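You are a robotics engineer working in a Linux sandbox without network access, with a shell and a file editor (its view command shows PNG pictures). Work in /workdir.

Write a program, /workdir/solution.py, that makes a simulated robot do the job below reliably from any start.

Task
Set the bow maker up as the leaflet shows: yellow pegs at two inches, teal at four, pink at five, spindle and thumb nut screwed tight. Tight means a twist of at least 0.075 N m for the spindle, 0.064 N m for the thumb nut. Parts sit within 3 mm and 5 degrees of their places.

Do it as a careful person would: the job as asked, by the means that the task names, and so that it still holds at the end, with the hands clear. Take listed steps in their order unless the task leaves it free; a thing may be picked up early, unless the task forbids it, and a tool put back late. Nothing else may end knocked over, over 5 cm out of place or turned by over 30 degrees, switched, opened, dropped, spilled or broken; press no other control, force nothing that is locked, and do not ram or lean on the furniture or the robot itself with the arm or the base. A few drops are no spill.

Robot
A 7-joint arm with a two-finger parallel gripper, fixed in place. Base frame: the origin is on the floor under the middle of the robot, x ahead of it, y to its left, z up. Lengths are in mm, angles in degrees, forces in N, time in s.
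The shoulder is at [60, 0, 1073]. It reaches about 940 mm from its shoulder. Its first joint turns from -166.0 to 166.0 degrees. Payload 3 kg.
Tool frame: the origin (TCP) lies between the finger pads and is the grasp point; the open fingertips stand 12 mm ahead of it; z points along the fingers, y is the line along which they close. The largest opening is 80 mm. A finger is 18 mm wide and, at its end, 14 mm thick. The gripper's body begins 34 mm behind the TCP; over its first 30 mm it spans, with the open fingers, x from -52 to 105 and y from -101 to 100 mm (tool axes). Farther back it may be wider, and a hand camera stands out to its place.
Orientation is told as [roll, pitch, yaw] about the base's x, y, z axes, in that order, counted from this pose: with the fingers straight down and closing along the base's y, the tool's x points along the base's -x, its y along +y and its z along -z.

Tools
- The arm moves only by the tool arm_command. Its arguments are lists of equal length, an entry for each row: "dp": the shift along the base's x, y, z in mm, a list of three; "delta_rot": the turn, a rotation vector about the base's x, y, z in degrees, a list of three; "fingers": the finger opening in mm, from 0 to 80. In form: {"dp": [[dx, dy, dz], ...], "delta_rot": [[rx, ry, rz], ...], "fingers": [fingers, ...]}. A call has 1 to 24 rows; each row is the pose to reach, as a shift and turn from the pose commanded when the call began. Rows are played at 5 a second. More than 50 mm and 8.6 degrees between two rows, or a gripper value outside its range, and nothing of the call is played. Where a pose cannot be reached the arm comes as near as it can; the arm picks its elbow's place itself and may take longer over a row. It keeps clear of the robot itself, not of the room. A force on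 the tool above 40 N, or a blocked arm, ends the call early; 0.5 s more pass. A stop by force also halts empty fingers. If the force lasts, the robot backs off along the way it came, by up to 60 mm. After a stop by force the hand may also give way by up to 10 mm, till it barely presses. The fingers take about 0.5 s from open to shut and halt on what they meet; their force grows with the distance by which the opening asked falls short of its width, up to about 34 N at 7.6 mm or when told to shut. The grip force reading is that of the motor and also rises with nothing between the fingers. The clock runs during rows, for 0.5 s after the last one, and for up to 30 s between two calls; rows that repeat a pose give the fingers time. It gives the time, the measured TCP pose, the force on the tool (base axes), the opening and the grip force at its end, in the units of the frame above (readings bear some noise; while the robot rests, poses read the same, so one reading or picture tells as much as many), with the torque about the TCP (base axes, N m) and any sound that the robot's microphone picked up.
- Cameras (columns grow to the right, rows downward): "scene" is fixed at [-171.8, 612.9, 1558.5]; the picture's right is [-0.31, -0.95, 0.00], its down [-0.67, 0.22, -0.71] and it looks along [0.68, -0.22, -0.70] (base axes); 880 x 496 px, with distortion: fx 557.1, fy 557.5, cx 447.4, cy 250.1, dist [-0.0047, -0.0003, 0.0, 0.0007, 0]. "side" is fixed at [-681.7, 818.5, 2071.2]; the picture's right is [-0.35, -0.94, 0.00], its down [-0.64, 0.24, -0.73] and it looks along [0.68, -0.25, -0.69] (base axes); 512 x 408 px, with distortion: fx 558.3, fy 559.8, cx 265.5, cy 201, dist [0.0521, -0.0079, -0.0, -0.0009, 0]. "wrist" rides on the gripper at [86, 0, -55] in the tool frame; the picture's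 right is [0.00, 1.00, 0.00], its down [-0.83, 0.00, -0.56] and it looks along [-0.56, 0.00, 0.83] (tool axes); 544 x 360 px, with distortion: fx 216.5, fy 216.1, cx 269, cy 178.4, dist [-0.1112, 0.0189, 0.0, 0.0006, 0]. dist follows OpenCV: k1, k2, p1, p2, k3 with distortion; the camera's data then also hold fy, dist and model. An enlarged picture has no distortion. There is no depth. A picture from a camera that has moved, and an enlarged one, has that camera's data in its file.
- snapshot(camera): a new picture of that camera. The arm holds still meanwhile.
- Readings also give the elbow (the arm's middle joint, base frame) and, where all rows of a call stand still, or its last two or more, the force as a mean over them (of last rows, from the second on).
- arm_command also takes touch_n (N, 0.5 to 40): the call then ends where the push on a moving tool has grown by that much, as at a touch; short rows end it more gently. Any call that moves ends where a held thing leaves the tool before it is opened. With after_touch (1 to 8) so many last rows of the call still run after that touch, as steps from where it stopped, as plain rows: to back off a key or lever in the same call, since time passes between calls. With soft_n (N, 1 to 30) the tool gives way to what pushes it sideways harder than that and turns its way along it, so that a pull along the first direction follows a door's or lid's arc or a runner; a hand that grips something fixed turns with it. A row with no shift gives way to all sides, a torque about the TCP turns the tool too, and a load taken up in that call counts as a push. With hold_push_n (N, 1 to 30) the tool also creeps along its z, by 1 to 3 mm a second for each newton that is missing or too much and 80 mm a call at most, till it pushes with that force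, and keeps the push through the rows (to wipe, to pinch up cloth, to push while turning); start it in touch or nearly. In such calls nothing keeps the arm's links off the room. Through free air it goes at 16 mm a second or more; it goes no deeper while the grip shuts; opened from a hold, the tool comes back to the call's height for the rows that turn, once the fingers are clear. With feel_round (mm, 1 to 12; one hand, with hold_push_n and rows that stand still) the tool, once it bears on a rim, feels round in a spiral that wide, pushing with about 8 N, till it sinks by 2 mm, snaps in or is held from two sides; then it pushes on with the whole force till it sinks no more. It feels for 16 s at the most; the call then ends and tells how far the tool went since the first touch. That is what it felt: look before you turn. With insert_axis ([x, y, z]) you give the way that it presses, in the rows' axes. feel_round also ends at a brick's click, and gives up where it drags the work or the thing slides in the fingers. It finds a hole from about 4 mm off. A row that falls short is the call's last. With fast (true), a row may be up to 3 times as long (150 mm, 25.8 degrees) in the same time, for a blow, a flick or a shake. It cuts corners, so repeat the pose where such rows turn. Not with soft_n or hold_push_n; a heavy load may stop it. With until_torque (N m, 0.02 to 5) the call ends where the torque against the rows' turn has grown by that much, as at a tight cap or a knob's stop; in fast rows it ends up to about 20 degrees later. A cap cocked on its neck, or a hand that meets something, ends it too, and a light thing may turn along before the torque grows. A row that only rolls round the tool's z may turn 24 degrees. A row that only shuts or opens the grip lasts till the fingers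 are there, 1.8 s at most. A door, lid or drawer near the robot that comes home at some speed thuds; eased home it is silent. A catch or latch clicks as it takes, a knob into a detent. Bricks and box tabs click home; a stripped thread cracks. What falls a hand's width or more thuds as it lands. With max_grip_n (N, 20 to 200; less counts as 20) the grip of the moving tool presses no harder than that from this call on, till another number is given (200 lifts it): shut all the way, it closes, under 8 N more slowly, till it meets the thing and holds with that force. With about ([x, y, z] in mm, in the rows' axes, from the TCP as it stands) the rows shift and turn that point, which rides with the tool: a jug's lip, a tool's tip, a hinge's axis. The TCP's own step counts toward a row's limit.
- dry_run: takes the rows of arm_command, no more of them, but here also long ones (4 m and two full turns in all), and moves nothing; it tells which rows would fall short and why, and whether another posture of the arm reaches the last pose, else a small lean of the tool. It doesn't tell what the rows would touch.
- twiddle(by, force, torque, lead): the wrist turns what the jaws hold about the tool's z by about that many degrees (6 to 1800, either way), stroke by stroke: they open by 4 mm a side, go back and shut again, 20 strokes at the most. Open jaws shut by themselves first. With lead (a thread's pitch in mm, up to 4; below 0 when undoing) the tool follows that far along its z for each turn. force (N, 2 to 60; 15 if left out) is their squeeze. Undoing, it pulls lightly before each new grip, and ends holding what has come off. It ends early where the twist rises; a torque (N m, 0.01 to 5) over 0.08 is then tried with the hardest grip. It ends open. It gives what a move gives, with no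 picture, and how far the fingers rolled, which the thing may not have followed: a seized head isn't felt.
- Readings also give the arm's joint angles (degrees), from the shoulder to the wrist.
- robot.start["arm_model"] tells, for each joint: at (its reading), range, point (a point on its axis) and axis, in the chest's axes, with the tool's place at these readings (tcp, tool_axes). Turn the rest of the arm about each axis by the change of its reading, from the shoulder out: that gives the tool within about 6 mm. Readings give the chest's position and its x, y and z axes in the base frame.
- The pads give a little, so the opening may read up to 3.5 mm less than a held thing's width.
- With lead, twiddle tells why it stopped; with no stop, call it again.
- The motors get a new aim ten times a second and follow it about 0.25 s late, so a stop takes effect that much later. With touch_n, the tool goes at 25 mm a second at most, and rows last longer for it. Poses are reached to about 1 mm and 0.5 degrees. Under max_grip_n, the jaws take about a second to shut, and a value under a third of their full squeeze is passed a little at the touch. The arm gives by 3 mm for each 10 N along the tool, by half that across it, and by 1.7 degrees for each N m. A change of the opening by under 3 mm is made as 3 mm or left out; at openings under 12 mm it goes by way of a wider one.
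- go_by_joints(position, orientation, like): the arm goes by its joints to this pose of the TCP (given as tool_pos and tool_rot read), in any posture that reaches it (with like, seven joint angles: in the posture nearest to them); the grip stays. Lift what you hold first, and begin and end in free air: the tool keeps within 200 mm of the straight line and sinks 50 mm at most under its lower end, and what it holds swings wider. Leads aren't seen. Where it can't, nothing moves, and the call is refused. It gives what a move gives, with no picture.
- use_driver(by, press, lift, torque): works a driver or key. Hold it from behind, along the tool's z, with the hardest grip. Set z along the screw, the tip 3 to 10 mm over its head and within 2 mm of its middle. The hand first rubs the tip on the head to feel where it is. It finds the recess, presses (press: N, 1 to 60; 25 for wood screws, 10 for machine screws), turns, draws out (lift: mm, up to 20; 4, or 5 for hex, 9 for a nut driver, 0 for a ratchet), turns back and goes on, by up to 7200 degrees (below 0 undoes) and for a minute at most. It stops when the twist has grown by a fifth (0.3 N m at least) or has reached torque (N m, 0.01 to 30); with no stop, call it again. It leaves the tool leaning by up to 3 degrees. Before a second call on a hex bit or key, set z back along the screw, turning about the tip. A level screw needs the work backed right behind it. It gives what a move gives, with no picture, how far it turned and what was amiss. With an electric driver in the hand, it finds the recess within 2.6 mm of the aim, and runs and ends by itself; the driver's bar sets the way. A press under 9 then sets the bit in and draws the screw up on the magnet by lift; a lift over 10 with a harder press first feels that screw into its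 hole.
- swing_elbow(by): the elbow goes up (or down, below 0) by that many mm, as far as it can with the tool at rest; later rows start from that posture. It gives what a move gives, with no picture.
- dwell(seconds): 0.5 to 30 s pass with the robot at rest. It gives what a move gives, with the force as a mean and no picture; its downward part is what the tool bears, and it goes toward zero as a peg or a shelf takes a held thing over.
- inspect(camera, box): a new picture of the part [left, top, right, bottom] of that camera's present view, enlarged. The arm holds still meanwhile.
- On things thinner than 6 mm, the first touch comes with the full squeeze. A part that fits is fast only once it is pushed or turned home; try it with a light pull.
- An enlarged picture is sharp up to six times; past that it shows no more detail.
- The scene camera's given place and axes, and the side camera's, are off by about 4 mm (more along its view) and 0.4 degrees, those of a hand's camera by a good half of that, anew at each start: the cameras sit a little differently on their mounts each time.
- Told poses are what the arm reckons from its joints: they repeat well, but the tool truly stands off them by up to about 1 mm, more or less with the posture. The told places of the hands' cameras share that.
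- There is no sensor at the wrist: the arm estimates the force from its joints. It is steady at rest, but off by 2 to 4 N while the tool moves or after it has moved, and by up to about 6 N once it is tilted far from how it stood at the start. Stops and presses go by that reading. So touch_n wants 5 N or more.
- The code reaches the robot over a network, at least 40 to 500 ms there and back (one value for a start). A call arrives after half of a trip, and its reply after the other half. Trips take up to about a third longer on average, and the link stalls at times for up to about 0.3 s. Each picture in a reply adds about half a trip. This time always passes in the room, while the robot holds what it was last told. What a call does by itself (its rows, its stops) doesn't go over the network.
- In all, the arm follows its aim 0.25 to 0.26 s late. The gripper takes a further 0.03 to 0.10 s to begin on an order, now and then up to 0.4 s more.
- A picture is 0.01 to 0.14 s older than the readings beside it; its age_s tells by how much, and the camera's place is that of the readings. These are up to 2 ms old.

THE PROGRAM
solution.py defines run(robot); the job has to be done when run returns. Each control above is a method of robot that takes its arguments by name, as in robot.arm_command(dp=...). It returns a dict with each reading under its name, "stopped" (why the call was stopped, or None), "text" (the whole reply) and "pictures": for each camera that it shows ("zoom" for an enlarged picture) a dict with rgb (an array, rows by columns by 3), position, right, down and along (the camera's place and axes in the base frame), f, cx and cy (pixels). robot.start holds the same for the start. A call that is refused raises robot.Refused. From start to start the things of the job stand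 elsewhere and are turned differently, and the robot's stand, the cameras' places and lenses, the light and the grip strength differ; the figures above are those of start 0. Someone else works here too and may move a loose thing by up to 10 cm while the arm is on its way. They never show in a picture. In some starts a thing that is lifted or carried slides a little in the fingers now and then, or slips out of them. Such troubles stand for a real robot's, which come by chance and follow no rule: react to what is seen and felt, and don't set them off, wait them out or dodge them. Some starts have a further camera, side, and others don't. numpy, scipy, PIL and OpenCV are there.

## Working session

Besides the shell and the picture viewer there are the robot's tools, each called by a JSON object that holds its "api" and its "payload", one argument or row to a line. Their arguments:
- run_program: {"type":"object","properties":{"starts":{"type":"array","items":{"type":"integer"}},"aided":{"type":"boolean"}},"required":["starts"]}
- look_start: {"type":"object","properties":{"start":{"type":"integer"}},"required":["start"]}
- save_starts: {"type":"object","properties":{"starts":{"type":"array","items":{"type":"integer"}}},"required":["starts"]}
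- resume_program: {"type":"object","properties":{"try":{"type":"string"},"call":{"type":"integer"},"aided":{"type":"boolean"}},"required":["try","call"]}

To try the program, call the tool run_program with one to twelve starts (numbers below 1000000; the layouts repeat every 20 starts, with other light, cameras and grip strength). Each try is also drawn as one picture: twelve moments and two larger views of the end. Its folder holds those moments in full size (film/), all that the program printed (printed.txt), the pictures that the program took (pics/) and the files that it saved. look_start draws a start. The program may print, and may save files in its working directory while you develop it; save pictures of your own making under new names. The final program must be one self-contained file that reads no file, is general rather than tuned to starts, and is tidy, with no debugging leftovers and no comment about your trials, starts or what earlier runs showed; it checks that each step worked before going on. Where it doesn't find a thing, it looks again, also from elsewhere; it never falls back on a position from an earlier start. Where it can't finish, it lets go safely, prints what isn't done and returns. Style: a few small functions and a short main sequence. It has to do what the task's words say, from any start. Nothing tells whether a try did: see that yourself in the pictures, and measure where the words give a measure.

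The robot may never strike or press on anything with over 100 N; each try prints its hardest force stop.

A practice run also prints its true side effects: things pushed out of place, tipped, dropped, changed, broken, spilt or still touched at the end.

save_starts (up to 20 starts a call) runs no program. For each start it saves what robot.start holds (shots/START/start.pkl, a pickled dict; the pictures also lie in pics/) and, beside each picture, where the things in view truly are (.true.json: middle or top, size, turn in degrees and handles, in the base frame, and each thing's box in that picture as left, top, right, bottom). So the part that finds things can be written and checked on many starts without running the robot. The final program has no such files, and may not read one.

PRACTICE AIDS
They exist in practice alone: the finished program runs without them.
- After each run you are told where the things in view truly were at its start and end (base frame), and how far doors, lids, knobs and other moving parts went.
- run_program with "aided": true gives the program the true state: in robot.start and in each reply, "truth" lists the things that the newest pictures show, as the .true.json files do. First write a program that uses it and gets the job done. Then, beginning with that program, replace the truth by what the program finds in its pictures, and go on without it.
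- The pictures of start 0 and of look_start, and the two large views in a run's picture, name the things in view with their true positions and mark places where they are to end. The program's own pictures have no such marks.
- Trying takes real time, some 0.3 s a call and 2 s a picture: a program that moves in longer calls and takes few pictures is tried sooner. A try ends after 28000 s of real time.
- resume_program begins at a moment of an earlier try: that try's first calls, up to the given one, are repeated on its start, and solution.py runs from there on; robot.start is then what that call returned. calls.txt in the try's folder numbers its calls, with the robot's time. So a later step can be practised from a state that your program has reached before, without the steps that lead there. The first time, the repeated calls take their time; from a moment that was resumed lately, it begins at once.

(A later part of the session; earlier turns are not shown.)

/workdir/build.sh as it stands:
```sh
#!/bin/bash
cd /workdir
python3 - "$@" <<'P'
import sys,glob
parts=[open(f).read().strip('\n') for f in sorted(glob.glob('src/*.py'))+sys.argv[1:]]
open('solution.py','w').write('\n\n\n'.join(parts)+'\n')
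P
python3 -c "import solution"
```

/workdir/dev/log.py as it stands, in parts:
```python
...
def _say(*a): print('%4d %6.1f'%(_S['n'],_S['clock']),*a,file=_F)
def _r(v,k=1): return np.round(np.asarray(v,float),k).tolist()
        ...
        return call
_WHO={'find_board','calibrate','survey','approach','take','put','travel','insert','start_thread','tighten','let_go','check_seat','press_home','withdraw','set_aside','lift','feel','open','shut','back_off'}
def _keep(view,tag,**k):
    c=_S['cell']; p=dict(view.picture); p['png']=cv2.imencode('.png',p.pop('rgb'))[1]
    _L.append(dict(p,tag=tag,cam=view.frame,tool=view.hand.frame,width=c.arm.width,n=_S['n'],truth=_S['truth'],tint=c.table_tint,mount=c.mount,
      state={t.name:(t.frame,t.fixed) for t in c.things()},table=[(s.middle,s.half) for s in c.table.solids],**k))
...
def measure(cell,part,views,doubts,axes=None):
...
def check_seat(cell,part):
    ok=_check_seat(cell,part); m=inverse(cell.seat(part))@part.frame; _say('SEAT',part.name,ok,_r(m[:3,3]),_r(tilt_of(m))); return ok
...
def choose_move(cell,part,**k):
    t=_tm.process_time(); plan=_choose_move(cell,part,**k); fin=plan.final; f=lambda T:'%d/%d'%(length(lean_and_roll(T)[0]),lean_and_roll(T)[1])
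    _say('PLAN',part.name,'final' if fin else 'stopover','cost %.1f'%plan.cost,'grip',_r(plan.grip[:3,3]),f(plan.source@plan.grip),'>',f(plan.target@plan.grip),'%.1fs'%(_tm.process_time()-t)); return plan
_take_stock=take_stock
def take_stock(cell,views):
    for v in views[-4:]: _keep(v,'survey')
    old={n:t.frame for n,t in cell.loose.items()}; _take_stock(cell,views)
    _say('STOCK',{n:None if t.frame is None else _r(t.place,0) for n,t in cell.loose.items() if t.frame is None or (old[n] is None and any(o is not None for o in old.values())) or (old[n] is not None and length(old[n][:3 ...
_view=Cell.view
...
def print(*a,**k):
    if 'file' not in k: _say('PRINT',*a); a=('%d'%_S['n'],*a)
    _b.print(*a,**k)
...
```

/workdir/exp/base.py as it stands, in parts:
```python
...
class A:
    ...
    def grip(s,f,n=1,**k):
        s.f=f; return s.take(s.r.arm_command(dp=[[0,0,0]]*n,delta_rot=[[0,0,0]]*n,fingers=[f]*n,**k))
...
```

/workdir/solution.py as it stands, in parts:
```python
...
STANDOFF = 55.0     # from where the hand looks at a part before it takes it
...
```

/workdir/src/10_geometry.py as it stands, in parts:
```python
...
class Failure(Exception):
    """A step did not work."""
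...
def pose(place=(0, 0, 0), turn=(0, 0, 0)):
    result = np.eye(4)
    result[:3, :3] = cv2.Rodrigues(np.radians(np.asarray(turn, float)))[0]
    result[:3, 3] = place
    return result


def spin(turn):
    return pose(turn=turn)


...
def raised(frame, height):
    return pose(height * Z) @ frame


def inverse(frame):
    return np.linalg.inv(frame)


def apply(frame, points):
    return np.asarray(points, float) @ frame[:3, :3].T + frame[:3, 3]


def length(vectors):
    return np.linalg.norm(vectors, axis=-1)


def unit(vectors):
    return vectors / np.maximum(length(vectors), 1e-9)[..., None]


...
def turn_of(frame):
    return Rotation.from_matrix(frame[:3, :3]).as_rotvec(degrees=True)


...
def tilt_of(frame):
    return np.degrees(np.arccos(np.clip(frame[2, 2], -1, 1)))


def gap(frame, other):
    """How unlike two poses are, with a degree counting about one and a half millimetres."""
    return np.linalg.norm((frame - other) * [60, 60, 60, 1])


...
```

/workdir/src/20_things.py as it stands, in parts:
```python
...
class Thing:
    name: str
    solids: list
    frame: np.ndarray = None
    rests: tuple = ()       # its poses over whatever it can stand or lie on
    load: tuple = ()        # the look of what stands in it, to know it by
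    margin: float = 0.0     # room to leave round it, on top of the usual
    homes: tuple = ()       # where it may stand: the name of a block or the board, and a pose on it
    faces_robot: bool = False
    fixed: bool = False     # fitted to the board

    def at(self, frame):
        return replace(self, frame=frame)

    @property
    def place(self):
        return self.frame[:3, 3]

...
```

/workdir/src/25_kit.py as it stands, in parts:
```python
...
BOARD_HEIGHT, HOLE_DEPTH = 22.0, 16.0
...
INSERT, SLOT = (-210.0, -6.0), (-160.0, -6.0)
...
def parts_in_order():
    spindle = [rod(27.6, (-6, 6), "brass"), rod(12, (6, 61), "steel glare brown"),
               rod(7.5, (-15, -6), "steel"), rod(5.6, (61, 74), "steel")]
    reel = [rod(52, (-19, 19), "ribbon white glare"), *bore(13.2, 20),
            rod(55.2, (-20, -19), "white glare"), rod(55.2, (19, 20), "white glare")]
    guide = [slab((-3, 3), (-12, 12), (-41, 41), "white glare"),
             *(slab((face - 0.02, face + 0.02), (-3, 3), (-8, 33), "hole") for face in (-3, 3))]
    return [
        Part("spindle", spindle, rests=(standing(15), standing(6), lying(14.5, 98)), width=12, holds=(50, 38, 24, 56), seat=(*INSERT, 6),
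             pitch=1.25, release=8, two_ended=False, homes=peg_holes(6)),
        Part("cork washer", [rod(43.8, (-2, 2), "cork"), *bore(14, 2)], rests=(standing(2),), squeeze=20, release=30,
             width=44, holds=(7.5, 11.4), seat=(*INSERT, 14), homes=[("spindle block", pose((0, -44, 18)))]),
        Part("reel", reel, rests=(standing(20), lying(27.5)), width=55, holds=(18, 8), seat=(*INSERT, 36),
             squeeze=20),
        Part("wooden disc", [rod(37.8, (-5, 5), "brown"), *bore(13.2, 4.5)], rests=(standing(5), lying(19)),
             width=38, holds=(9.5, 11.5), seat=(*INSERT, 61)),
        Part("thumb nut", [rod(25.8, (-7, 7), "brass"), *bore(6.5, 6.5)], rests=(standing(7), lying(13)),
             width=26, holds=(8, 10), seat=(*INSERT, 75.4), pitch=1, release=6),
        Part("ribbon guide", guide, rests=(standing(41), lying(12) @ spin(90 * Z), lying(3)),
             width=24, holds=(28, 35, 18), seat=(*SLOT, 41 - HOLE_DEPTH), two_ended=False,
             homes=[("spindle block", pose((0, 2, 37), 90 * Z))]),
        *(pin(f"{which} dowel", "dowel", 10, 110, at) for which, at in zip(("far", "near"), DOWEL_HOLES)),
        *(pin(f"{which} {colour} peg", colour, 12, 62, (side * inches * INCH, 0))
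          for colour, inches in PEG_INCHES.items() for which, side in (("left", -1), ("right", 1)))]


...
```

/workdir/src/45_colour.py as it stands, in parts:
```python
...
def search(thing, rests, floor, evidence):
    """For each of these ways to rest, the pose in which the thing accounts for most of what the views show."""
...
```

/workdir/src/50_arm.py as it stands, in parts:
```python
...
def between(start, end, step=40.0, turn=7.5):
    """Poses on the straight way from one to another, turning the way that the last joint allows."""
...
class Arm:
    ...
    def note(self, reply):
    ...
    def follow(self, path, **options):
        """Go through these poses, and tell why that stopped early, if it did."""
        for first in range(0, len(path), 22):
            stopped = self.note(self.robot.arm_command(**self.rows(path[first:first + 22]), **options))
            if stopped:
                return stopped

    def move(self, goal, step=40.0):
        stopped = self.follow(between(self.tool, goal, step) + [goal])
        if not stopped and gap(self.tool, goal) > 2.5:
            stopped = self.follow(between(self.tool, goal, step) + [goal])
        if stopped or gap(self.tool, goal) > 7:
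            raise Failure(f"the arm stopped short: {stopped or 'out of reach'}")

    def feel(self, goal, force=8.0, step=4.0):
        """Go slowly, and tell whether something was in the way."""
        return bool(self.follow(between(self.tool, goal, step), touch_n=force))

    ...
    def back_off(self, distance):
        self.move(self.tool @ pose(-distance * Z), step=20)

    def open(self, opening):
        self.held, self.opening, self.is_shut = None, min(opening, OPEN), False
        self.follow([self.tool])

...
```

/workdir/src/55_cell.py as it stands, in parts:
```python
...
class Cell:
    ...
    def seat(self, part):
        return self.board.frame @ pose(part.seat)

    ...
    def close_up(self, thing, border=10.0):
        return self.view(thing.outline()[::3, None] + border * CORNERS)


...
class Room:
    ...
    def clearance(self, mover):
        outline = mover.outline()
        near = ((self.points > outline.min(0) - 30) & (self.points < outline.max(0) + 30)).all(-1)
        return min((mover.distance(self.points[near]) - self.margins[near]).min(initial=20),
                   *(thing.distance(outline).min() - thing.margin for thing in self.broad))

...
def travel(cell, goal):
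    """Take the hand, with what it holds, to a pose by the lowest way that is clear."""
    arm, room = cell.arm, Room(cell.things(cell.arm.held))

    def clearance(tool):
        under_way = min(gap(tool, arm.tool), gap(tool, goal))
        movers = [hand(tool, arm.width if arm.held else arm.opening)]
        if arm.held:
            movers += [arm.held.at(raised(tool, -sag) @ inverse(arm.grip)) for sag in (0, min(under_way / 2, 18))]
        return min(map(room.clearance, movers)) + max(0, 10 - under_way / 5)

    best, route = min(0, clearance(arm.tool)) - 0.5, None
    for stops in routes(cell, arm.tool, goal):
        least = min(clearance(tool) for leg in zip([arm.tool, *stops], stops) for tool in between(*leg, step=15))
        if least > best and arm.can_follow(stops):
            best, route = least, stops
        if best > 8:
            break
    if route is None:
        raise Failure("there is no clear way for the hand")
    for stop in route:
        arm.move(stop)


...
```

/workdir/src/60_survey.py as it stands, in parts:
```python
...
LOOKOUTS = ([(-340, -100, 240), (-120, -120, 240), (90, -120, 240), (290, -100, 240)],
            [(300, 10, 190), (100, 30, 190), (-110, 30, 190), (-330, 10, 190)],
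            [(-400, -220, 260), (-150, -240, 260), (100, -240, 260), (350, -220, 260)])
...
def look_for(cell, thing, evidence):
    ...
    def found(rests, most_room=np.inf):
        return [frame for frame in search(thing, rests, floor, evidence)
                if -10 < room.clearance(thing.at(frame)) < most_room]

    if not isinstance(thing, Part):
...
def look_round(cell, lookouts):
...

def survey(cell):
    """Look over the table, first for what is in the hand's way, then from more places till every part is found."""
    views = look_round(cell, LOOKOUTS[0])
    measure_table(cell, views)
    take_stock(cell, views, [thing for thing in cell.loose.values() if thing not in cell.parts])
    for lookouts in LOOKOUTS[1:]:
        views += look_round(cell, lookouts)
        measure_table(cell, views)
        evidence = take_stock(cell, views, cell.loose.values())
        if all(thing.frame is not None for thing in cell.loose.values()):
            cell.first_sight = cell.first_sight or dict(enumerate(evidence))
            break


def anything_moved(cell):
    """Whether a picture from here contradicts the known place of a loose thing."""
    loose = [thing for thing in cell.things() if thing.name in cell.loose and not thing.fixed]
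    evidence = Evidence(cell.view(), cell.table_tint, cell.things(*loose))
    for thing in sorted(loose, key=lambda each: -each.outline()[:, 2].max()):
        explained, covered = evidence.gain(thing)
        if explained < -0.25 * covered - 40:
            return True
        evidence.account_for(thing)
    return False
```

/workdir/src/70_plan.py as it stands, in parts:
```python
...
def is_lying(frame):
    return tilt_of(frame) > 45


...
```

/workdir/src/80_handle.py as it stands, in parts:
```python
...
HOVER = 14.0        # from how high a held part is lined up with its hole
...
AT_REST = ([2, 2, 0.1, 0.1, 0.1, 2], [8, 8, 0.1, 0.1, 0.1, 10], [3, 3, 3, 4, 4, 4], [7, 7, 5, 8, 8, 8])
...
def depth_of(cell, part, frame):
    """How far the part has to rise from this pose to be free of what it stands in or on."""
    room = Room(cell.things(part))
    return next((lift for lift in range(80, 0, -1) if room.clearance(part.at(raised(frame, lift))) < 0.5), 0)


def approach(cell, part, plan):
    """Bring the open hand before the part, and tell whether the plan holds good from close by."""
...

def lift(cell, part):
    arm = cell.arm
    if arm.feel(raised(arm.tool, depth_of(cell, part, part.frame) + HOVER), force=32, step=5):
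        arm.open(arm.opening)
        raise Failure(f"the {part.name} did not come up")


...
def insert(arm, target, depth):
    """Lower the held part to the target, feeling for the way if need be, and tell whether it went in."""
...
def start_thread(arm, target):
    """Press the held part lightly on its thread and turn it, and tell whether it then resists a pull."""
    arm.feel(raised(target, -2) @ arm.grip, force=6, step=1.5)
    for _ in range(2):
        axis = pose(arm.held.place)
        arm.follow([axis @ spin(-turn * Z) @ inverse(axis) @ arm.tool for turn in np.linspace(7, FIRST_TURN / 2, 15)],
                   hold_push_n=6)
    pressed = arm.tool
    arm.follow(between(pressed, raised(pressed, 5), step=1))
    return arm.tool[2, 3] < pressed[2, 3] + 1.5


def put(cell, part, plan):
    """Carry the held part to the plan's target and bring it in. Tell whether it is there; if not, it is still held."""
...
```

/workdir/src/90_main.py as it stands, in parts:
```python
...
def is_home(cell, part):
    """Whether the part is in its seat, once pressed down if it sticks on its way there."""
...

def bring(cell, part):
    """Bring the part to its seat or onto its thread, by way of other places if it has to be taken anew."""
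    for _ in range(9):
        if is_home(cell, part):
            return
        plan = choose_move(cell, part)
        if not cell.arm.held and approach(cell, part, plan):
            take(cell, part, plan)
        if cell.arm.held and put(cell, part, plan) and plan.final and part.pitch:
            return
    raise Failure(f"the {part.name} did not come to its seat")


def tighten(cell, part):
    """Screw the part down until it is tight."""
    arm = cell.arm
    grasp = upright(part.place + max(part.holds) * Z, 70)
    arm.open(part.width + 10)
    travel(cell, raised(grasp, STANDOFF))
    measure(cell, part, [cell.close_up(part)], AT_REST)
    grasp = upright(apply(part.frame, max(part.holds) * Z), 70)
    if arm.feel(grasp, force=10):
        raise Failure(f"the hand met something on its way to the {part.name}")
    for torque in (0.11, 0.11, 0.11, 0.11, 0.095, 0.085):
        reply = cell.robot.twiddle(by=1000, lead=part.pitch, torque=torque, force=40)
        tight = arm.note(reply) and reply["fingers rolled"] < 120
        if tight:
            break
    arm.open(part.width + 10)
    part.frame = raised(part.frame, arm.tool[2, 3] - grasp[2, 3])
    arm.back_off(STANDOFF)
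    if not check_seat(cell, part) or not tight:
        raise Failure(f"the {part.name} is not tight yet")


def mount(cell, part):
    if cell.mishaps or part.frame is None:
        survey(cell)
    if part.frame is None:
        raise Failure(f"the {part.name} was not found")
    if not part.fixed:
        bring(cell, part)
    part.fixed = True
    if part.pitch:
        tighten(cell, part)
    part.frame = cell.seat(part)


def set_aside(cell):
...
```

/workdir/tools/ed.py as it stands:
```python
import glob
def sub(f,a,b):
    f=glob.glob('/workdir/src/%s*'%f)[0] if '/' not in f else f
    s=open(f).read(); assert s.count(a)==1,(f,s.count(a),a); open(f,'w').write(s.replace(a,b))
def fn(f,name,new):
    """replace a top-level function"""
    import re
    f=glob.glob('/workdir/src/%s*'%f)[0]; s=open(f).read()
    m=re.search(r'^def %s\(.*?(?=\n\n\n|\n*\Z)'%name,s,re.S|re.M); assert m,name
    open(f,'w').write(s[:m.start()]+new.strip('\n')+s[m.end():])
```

View /workdir/v/f3.png

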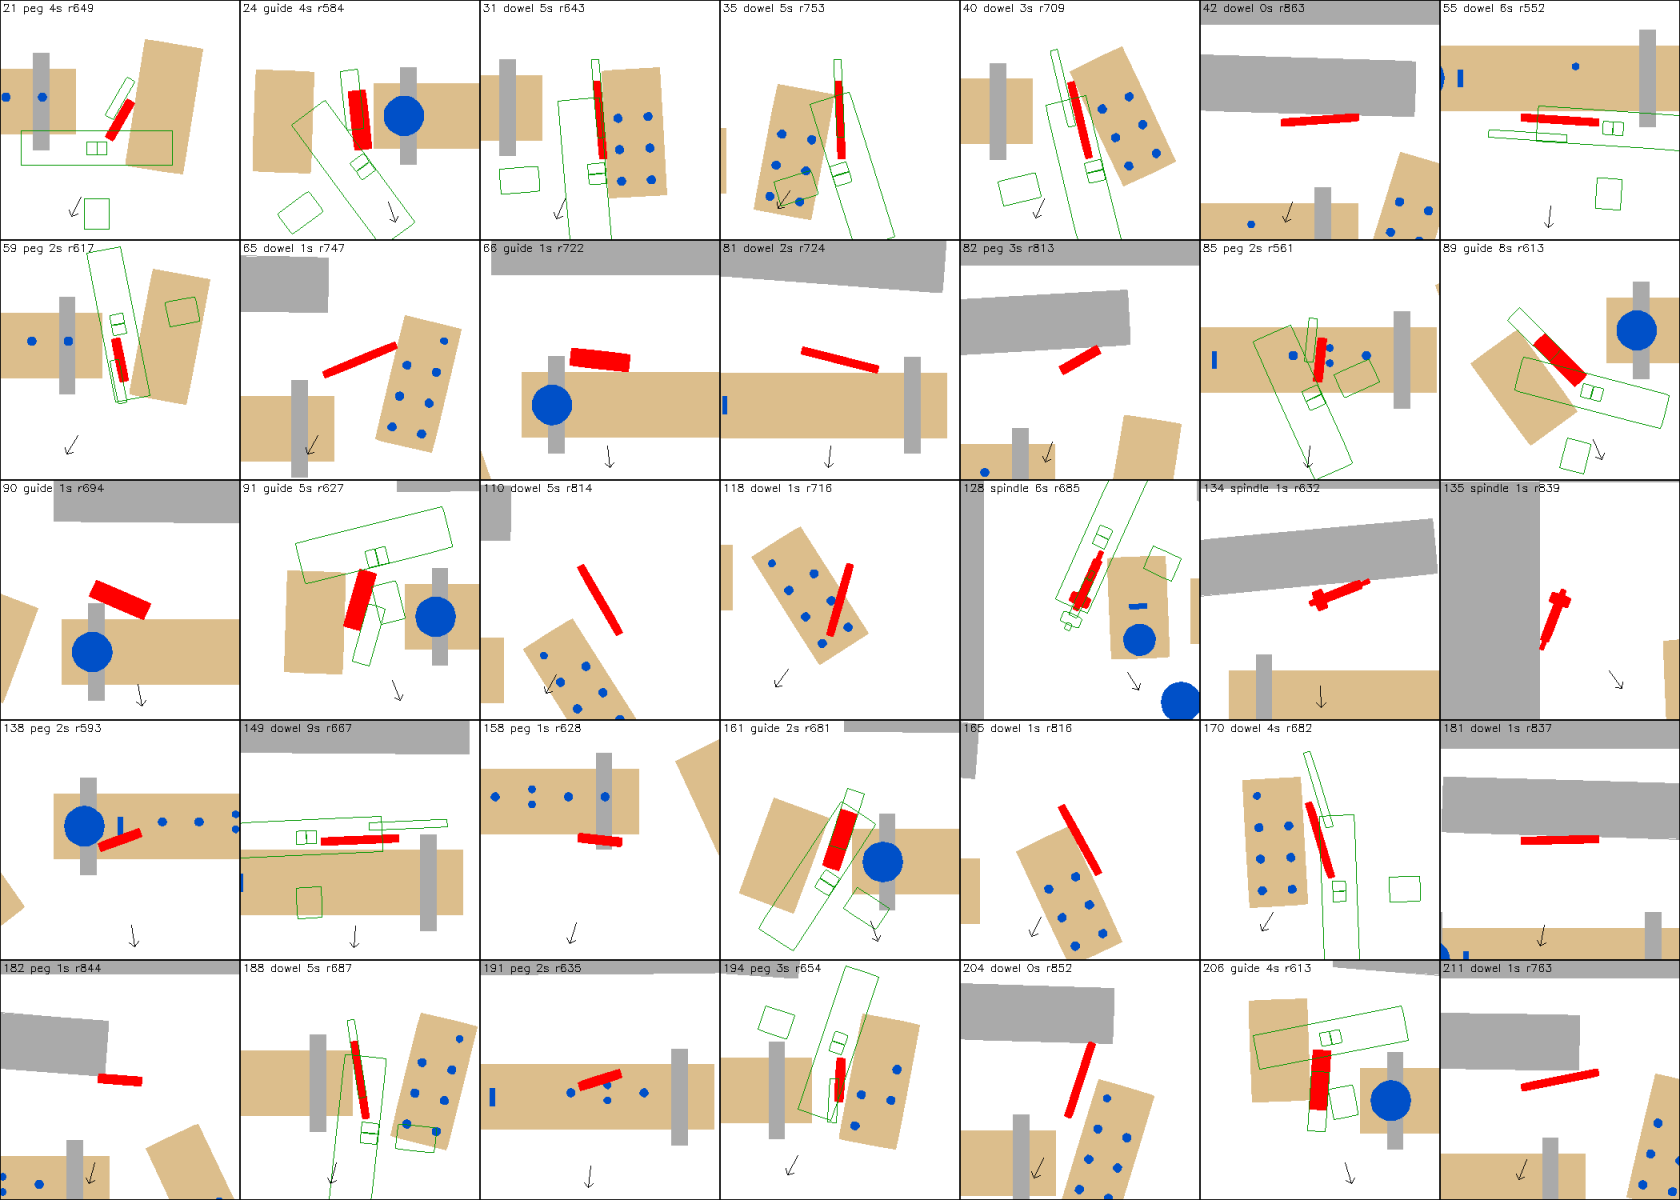

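```bash
cd /workdir && python3 - <<'P'
import sys; sys.path.insert(0,'tools')
from ed import *
sub('80','''def lift(cell, part):
    arm = cell.arm
    if arm.feel(raised(arm.tool, depth_of(cell, part, part.frame) + HOVER), force=32, step=5):
        arm.open(arm.opening)
''','''def push(cell, part, plan):
    arm, start = cell.arm, part.frame @ plan.catch
    shift = plan.target @ inverse(plan.source)
    arm.move(start @ pose(-40 * Z))
    if arm.feel(start, force=10) or arm.feel(shift @ start, step=3):
        raise Failure(f"the hand met something beside the {part.name}")
    part.frame = pose(-5 * unit(shift[:3, 3])) @ shift @ part.frame
    arm.follow([part.frame @ plan.catch])
    arm.back_off(STANDOFF)
    measure(cell, part, [cell.close_up(part, border=20)], AT_REST)


def lift(cell, part):
    arm = cell.arm
    if arm.feel(raised(arm.tool, depth_of(cell, part, part.frame) + HOVER), force=32, step=5):
        arm.open(arm.opening)
        if part.pitch and length(part.place - cell.seat(part)[:3, 3]) < HOLE_DEPTH + 6:
            part.frame, part.fixed = cell.seat(part), True
''')
fn('90','bring','''
def bring(cell, part):
    """Bring the part to its seat or onto its thread, by way of other places if it has to be taken anew."""
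    for _ in range(10):
        if is_home(cell, part):
            break
        plan = choose_move(cell, part)
        if not cell.arm.held and approach(cell, part, plan):
            (take if plan.opening else push)(cell, part, plan)
        if cell.arm.held and put(cell, part, plan) and plan.final and part.pitch:
            break
    else:
        raise Failure(f"the {part.name} did not come to its seat")
    part.fixed = True
''')
sub('90','''    """Screw the part down until it is tight."""''','''    """Screw the part down to its seat, and tell whether it got tight there."""''')
sub('90','''    if not check_seat(cell, part) or not tight:
        raise Failure(f"the {part.name} is not tight yet")
''','''    if not check_seat(cell, part):
        raise Failure(f"the {part.name} is not down yet")
    return tight
''')
fn('90','mount','''
def mount(cell, part):
    if cell.mishaps or part.frame is None:
        find_again(cell, part)
    if not part.fixed:
        bring(cell, part)
    if part.pitch and not tighten(cell, part):
        if part.is_ring:    # a nut that only spins is put on the other way up
            part.frame, part.fixed = part.frame @ spin(180 * X), False
            bring(cell, part)
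        raise Failure(f"the {part.name} is not tight yet")
    part.frame = cell.seat(part)
''')
sub('60','''def survey(cell):
    """Look over the table, first for what is in the hand's way, then from more places till every part is found."""
    views = look_round(cell, LOOKOUTS[0])
''','''def survey(cell):
    """Look over the table, first for what is in the hand's way, then from more places till every part is found."""
    views = look_round(cell, LOOKOUTS[0])
''')
sub('60','''def anything_moved(cell):''','''def find_again(cell, part):
    if not part.fixed:
        part.frame = None
    survey(cell)
    if part.frame is None:
        raise Failure(f"the {part.name} was not found")


def anything_moved(cell):''')
sub('60','''        return [frame for frame in search(thing, rests, floor, evidence)
                if -10 < room.clearance(thing.at(frame)) < most_room]
''','''        return [frame @ spin(flip * X) for frame in search(thing, rests, floor, evidence) for flip in thing.flips
                if -10 < room.clearance(thing.at(frame)) < most_room]
''')
sub('20','''    faces_robot: bool = False
''','''    flips: tuple = (0,)     # the turns about its x that its colours don't tell apart, though its edges do
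    faces_robot: bool = False
''')
sub('25','''seat=(*SLOT, 41 - HOLE_DEPTH), two_ended=False,''','''seat=(*SLOT, 41 - HOLE_DEPTH), two_ended=False, flips=(0, 180),''')
sub('25','''pitch=1, release=6),''','''pitch=1, release=6, two_ended=False),''')
sub('80','''    """Press the held part lightly on its thread and turn it, and tell whether it then resists a pull."""''','''    """Press the held part lightly on its thread and turn it, and tell whether it is then down or resists a pull."""''')
sub('80','''    pressed = arm.tool
    arm.follow(between(pressed, raised(pressed, 5), step=1))
''','''    pressed = arm.tool
    if arm.held.place[2] > target[2, 3] - arm.held.release + 1.5:
        arm.follow(between(pressed, raised(pressed, 5), step=1))
''')
sub('dev/log.py','''def take_stock(cell,views):
    for v in views[-4:]: _keep(v,'survey')
    old={n:t.frame for n,t in cell.loose.items()}; _take_stock(cell,views)
    _say('STOCK',{n:None if t.frame is None else _r(t.place,0) for n,t in cell.loose.items() if t.frame is None or (old[n] is None and any(o is not None for o in old.values())) or (old[n] is not None and length(old[n][:3,3]-t.place)>3)})''','''def _vs(p):
    xs=[x for x in _S['truth'] or [] if x['name'].split()[-1]==p.name.split()[-1]]
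    if not xs or not isinstance(p,Part): return ''
    mid=apply(p.frame,[0,0,29.5*(p.name=='spindle')]); x=min(xs,key=lambda x:length(mid-x['centre'])); return 'off %.0f tilt %d/%d'%(length(mid-x['centre']),tilt_of(p.frame),x['tilt'])
def take_stock(cell,views,wanted):
    for v in views[-4:]: _keep(v,'survey')
    old={n:t.frame for n,t in cell.loose.items()}; t0=_tm.process_time(); ev=_take_stock(cell,views,wanted)
    d={t.name:None if t.frame is None else (_r(apply(inverse(cell.board.frame),t.place),0),_vs(t)) for t in wanted if t.frame is None or (old[t.name] is None and cell.first_sight) or (old[t.name] is not None and length(old[t.name][:3,3]-t.place)>3)}
    if d: _say('STOCK',d,'%.0fs'%(_tm.process_time()-t0))
    return ev''')
sub('dev/log.py',"'final' if fin else 'stopover',","'final' if fin else 'PUSH %s'%_r(plan.target[:3,3]-plan.source[:3,3]) if not plan.opening else 'bed' if is_lying(plan.target) else 'stand','SKEW %d'%length(turn_of(plan.catch@inverse(plan.grip))) if gap(plan.catch,plan.grip)>1 else 'END' if plan.opening and abs(plan.grip[2,1])>.9 else '',")
sub('dev/log.py',"f(plan.source@plan.grip)","f(plan.source@plan.catch)")
sub('dev/log.py',"'approach','take',","'approach','push','take',")
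P
cat > dev/drop.py <<'P'
# ======== development only: open the fingers in mid-carry
_D=dict(rng=None,count={})
_travel=travel
def travel(cell,goal):
    arm=cell.arm
    if _D['rng'] is None: _D['rng']=np.random.default_rng(int(abs(cell.board.place).sum()*1000))
    rng=_D['rng']
    if not arm.held or _D['count'].get(arm.held.name,0)>=1+(arm.held.name in('spindle','thumb nut')) or rng.random()>0.7: return _travel(cell,goal)
    stops=[]; arm.move=lambda g,step=40: stops.append((g,step))
    try: _travel(cell,goal)
    finally: del arm.move
    legs=[between(a,b,step) for a,(b,step) in zip([arm.tool,*[s for s,_ in stops]],stops)]
    k=rng.integers(sum(map(len,legs)))
    for leg,(stop,step) in zip(legs,stops):
        if k<len(leg): break
        arm.move(stop,step); k-=len(leg)
    part=arm.held; _D['count'][part.name]=_D['count'].get(part.name,0)+1
    at=_r(apply(inverse(cell.board.frame),(leg[k]@inverse(arm.grip))[:3,3]),0)
    if k>18: arm.follow(leg[:k-10]); leg=leg[k-10:]; k=10
    rows=arm.rows((leg+[stop])[:k+2]); rows['fingers'][k:]=[float(arm.opening)]*len(rows['fingers'][k:])
    arm.held=part.frame=None; arm.is_shut=False; arm.note(cell.robot.arm_command(**rows))
    raise Failure('DROP %s %s'%(part.name,at))
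_attempt=attempt
class _Lost(Exception): pass
def attempt(step,cell,*d):
    if step is mount and (len(cell.mishaps)>=7 or _D.get('room',0)>=2): raise _Lost()
    try: step(cell,*d)
    except (Failure,cell.robot.Refused) as f:
        _say('PRINT',f)
        if step is mount: _D['room']=_D.get('room',0)+1 if 'no room' in str(f) else 0
        if 'was not found' in str(f): raise _Lost()
        return False
    return True
_persist=persist
def persist(cell,part):
    _D['room']=0
    try: return _persist(cell,part)
    except _Lost:
        print('LOST',part.name); part.fixed=True
        if part.frame is None: part.frame=pose((0,0,-500))
        if part.name=='spindle': cell.skip=True
        return True
_mount=mount
def mount(cell,part):
    if not (part.is_ring and getattr(cell,'skip',0)): _mount(cell,part)
P
grep -h -B3 -E 'slipped|held thing left' runs/02[012]_*/dev.txt | grep -v PRINT | grep -E 'w [01]\.|left the' | cut -c1-190 | head -20; ./build.sh dev/log.py dev/drop.py; cat exp/t9.py
```

```text
  82  128.6    put/travel arm_ 12 [329.8, 346.5, 835.6] [-0.5, 13.1, -8.0] err [-101.1, 106.1, -0.5] F [1.0, 2.7, 2.1] w 0.0 j7 29.6  STOP stopped in row 8: the held thing left the tool; the
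 144  263.2    put/travel arm_ 4 [384.7, 263.6, 839.8] [0.1, 49.8, 154.6] err [0.0, 0.6, -18.1] F [2.6, 0.2, -0.2] w 0.0 j7 -31.1  STOP stopped in row 3: the held thing left the tool; the co
 340  684.3    put/travel arm_ 4 [368.6, 347.9, 879.4] [0.3, -0.1, 44.9] err [0.1, -0.4, 0.3] F [0.9, 1.6, 1.8] w 0.0 j7 2.6  STOP stopped in row 4: the held thing left the tool; the command
 254  551.6    put/travel arm_ 5 [380.2, 396.7, 855.9] [-0.1, 0.0, 44.9] err [-16.9, -55.4, -17.4] F [-0.4, 2.1, -0.5] w 0.0 j7 6.2  STOP stopped in row 3: the held thing left the tool; the 
 314  621.7    put/travel arm_ 3 [528.0, 112.7, 774.7] [-0.1, -0.1, 15.0] err [0.3, -0.4, -35.0] F [0.7, 1.2, -0.1] w 0.0 j7 -16.1  STOP stopped in row 1: the held thing left the tool; the c
  55   93.6    put/travel arm_ 4 [358.5, 699.8, 874.4] [0.0, 8.1, 143.6] err [0.4, 0.1, -5.6] F [-0.9, -0.2, 0.7] w 0.0 j7 -78.6  STOP stopped in row 3: the held thing left the tool; the com
 248  544.2    put/travel arm_ 8 [384.0, 396.5, 903.1] [-0.3, 0.3, 49.8] err [22.6, -90.5, 0.1] F [-0.1, 0.0, 0.9] w 0.0 j7 2.3  STOP stopped in row 5: the held thing left the tool; the comm
 282  586.9    put/travel arm_ 4 [402.7, 325.4, 903.3] [0.0, 0.1, 45.0] err [-0.2, 0.3, 0.2] F [-0.6, -0.6, 2.1] w 0.0 j7 -1.5  STOP stopped in row 4: the held thing left the tool; the comma
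 451  712.6    put/travel arm_ 14 [754.6, 142.1, 908.8] [0.0, -0.2, -6.6] err [97.2, -129.1, 79.3] F [-1.7, 1.0, -0.5] w 0.0 j7 -1.2  STOP stopped in row 6: the held thing left the tool; the
 361  570.4    put/travel arm_ 6 [451.2, -402.2, 827.7] [-0.2, 0.0, -47.4] err [-34.8, -76.7, -55.7] F [1.0, -0.7, -1.3] w 0.0 j7 -34.0  STOP stopped in row 1: the held thing left the tool; 
 420  828.9    put/travel/travel arm_ 22 [489.9, 312.0, 835.8] [-0.4, 0.2, 99.6] err [62.4, -142.0, -23.8] F [-2.0, -1.0, 1.0] w 0.0 j7 -65.5  STOP stopped in row 12: the held thing left the
from ds import *
C=pickle.load(open('exp/cal2.pkl','rb'))
class Fake:
    def __init__(s,L): s.start=dict(tool_pos=L[0]['p'],tool_rot=[0,0,0],gripper_width=80,stopped=None,**{"joint angles":[0]*7})
    def dry_run(s,**k): return {}
def mv(self,goal,step=0): self.tool=goal; self.n+=1; self.zmax=max(self.zmax,goal[2,3])
Arm.move=mv
for s,L in logs(sys.argv[1]):
    t0=time.time(); c=Cell(Fake(L)); c.board.frame,c.mount=C[s]
    V=[View(p,tool(p)@c.mount,hand(tool(p),80)) for p in L if p['tag']=='survey']; c.arm.tool=V[-1].hand.frame
    measure_table(c,V); take_stock(c,V); print(s,'missing',[n for n,t in c.loose.items() if t.frame is None],[p.name for p in c.parts if p.frame is not None and is_lying(p.frame)],round(time.time()-t0)); out=[]; t0=time.time()
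    if len(sys.argv)<3: W=world(s); print([ (n,round(d)) for n,t in c.loose.items() if t.frame is not None for d in [min(length(w.place-t.place) for w in W)] if d>2.5]); continue
    for p in c.parts:
        for k in range(4):
            try:
                plan=choose_move(c,p); fin=plan.final; a,b=plan.source@plan.grip,plan.target@plan.grip; arm=c.arm; arm.n=arm.zmax=0
                arm.opening=plan.width+10; travel(c,a@pose(-55*Z)); p.frame=plan.source; arm.held,arm.grip,arm.width=p,plan.grip,plan.width; arm.tool=raised(a,30); arm.zmax=0
                travel(c,raised(b,(80+14-p.seat[2]+p.body[0].half[2]) if p.seat[:2]==INSERT and p.name!='spindle' else 32)); arm.held=None; arm.tool=b@pose(-55*Z)
            except Failure as e: out.append('FAIL '+str(e)); c.arm.held=None; p.frame=c.seat(p); break
            f=lambda T:'%d/%d'%(length(lean_and_roll(T)[0]),lean_and_roll(T)[1])
            if p.name=='spindle' and not fin or plan.cost>float(sys.argv[2]): out.append('%s c%.1f g%.0f,%.0f %s>%s z%d'%(''.join(w[0] for w in p.name.split()),plan.cost,plan.grip[0,3],plan.grip[2,3],f(a),f(b),arm.zmax))
            p.frame=c.seat(p) if fin else plan.target
            if fin: break
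    print('   ',' | '.join(out),round(time.time()-t0))
```

```bash
cd /workdir && python3 - <<'P'
import sys; sys.path.insert(0,'tools')
from ed import *
sub('55','''        arm.move(stop)
''','''        arm.move(stop, step=15 if arm.held else 40)
''')
P
sed -i 's/take_stock(c,V);/take_stock(c,V,c.loose.values());/' exp/t9.py; ./build.sh dev/log.py dev/drop.py; export OMP_NUM_THREADS=1; (timeout 560 python3 exp/t9.py 12:1,2,3,5,6,8 4 > /tmp/a.txt 2>&1 &  timeout 560 python3 exp/t9.py 12:10,12,14,15,16,18 4 > /tmp/b.txt 2>&1; wait); cat /tmp/a.txt /tmp/b.txt | cut -c1-250
```

```text
1 missing [] ['spindle'] 32
    s c5.7 g7,38 8/-68>8/-109 z806 | s c14.1 g-11,50 49/54>48/82 z873 | wd c5.6 g0,12 0/-49>0/-45 z872 55
2 missing [] ['spindle'] 31
    s c11.9 g-19,0 7/-137>7/-15 z888 | s c10.5 g10,50 40/-121>57/-119 z872 | wd c4.4 g0,12 0/-48>0/-41 z872 56
3 missing [] ['spindle'] 28
    s c5.1 g0,0 2/13>8/45 z823 | s c11.7 g-10,38 49/-119>48/65 z848 | cw c4.2 g0,11 0/116>0/59 z898 | wd c4.4 g0,12 0/-38>0/-45 z871 52
5 missing [] ['spindle'] 28
    s c5.6 g-8,38 17/-82>17/79 z826 | s c13.7 g-11,50 49/54>48/42 z873 | cw c4.0 g0,11 0/99>0/48 z899 | wd c4.4 g0,12 0/-48>0/-41 z872 | nd c4.4 g0,42 15/-36>15/-37 z891 63
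6 missing [] ['spindle'] 30
    s c4.6 g8,38 16/-72>16/-99 z807 | s c16.5 g-10,50 39/53>58/37 z873 | wd c4.4 g0,12 0/-46>0/-53 z873 68
8 missing [] ['spindle'] 31
    s c8.2 g-8,0 17/-81>17/83 z832 | s c12.0 g8,38 40/-124>58/-115 z847 | wd c4.4 g0,12 0/-41>0/-44 z872 70
10 missing [] ['spindle'] 33
    s c9.2 g-19,0 16/24>7/-44 z823 | s c13.0 g-10,38 49/-115>48/-115 z849 | wd c4.4 g0,12 0/-49>0/-47 z872 47
12 missing [] ['spindle'] 30
    s c9.5 g-19,0 16/-30>7/-15 z823 | s c12.0 g-10,50 39/56>58/38 z872 | cw c4.0 g0,11 0/98>0/-32 z899 | wd c4.4 g0,12 0/-43>0/-47 z872 | fd c4.5 g0,42 15/-47>15/-43 z981 60
14 missing [] ['spindle'] 29
    s c8.6 g-19,0 7/-60>16/-20 z823 | s c14.5 g-10,50 39/48>58/107 z872 | wd c4.4 g0,12 0/-38>0/-40 z872 59
15 missing [] ['spindle'] 27
    s c4.6 g5,24 8/-21>8/-107 z805 | s c13.8 g-11,50 49/54>48/34 z873 | cw c4.2 g0,11 0/111>0/-32 z898 | wd c6.7 g0,12 15/-44>15/-47 z871 | fd c8.1 g0,48 30/-28>29/6 z936 | nd c7.8 g0,42 30/-32>29/-26 z890 | ryp c4.7 g0,18 14/99>14/-69 z842 60
16 missing [] ['spindle'] 31
    s c8.6 g-5,24 7/-80>7/72 z826 | s c11.0 g8,38 40/-121>57/-107 z847 | cw c4.0 g0,11 0/99>0/-32 z900 | wd c4.4 g0,12 0/-52>0/-47 z873 85
18 missing [] ['spindle'] 32
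    s c7.4 g-9,50 22/69>22/31 z806 | s c8.9 g-10,50 39/25>58/44 z872 | wd c4.4 g0,12 0/-39>0/-48 z872 56
```

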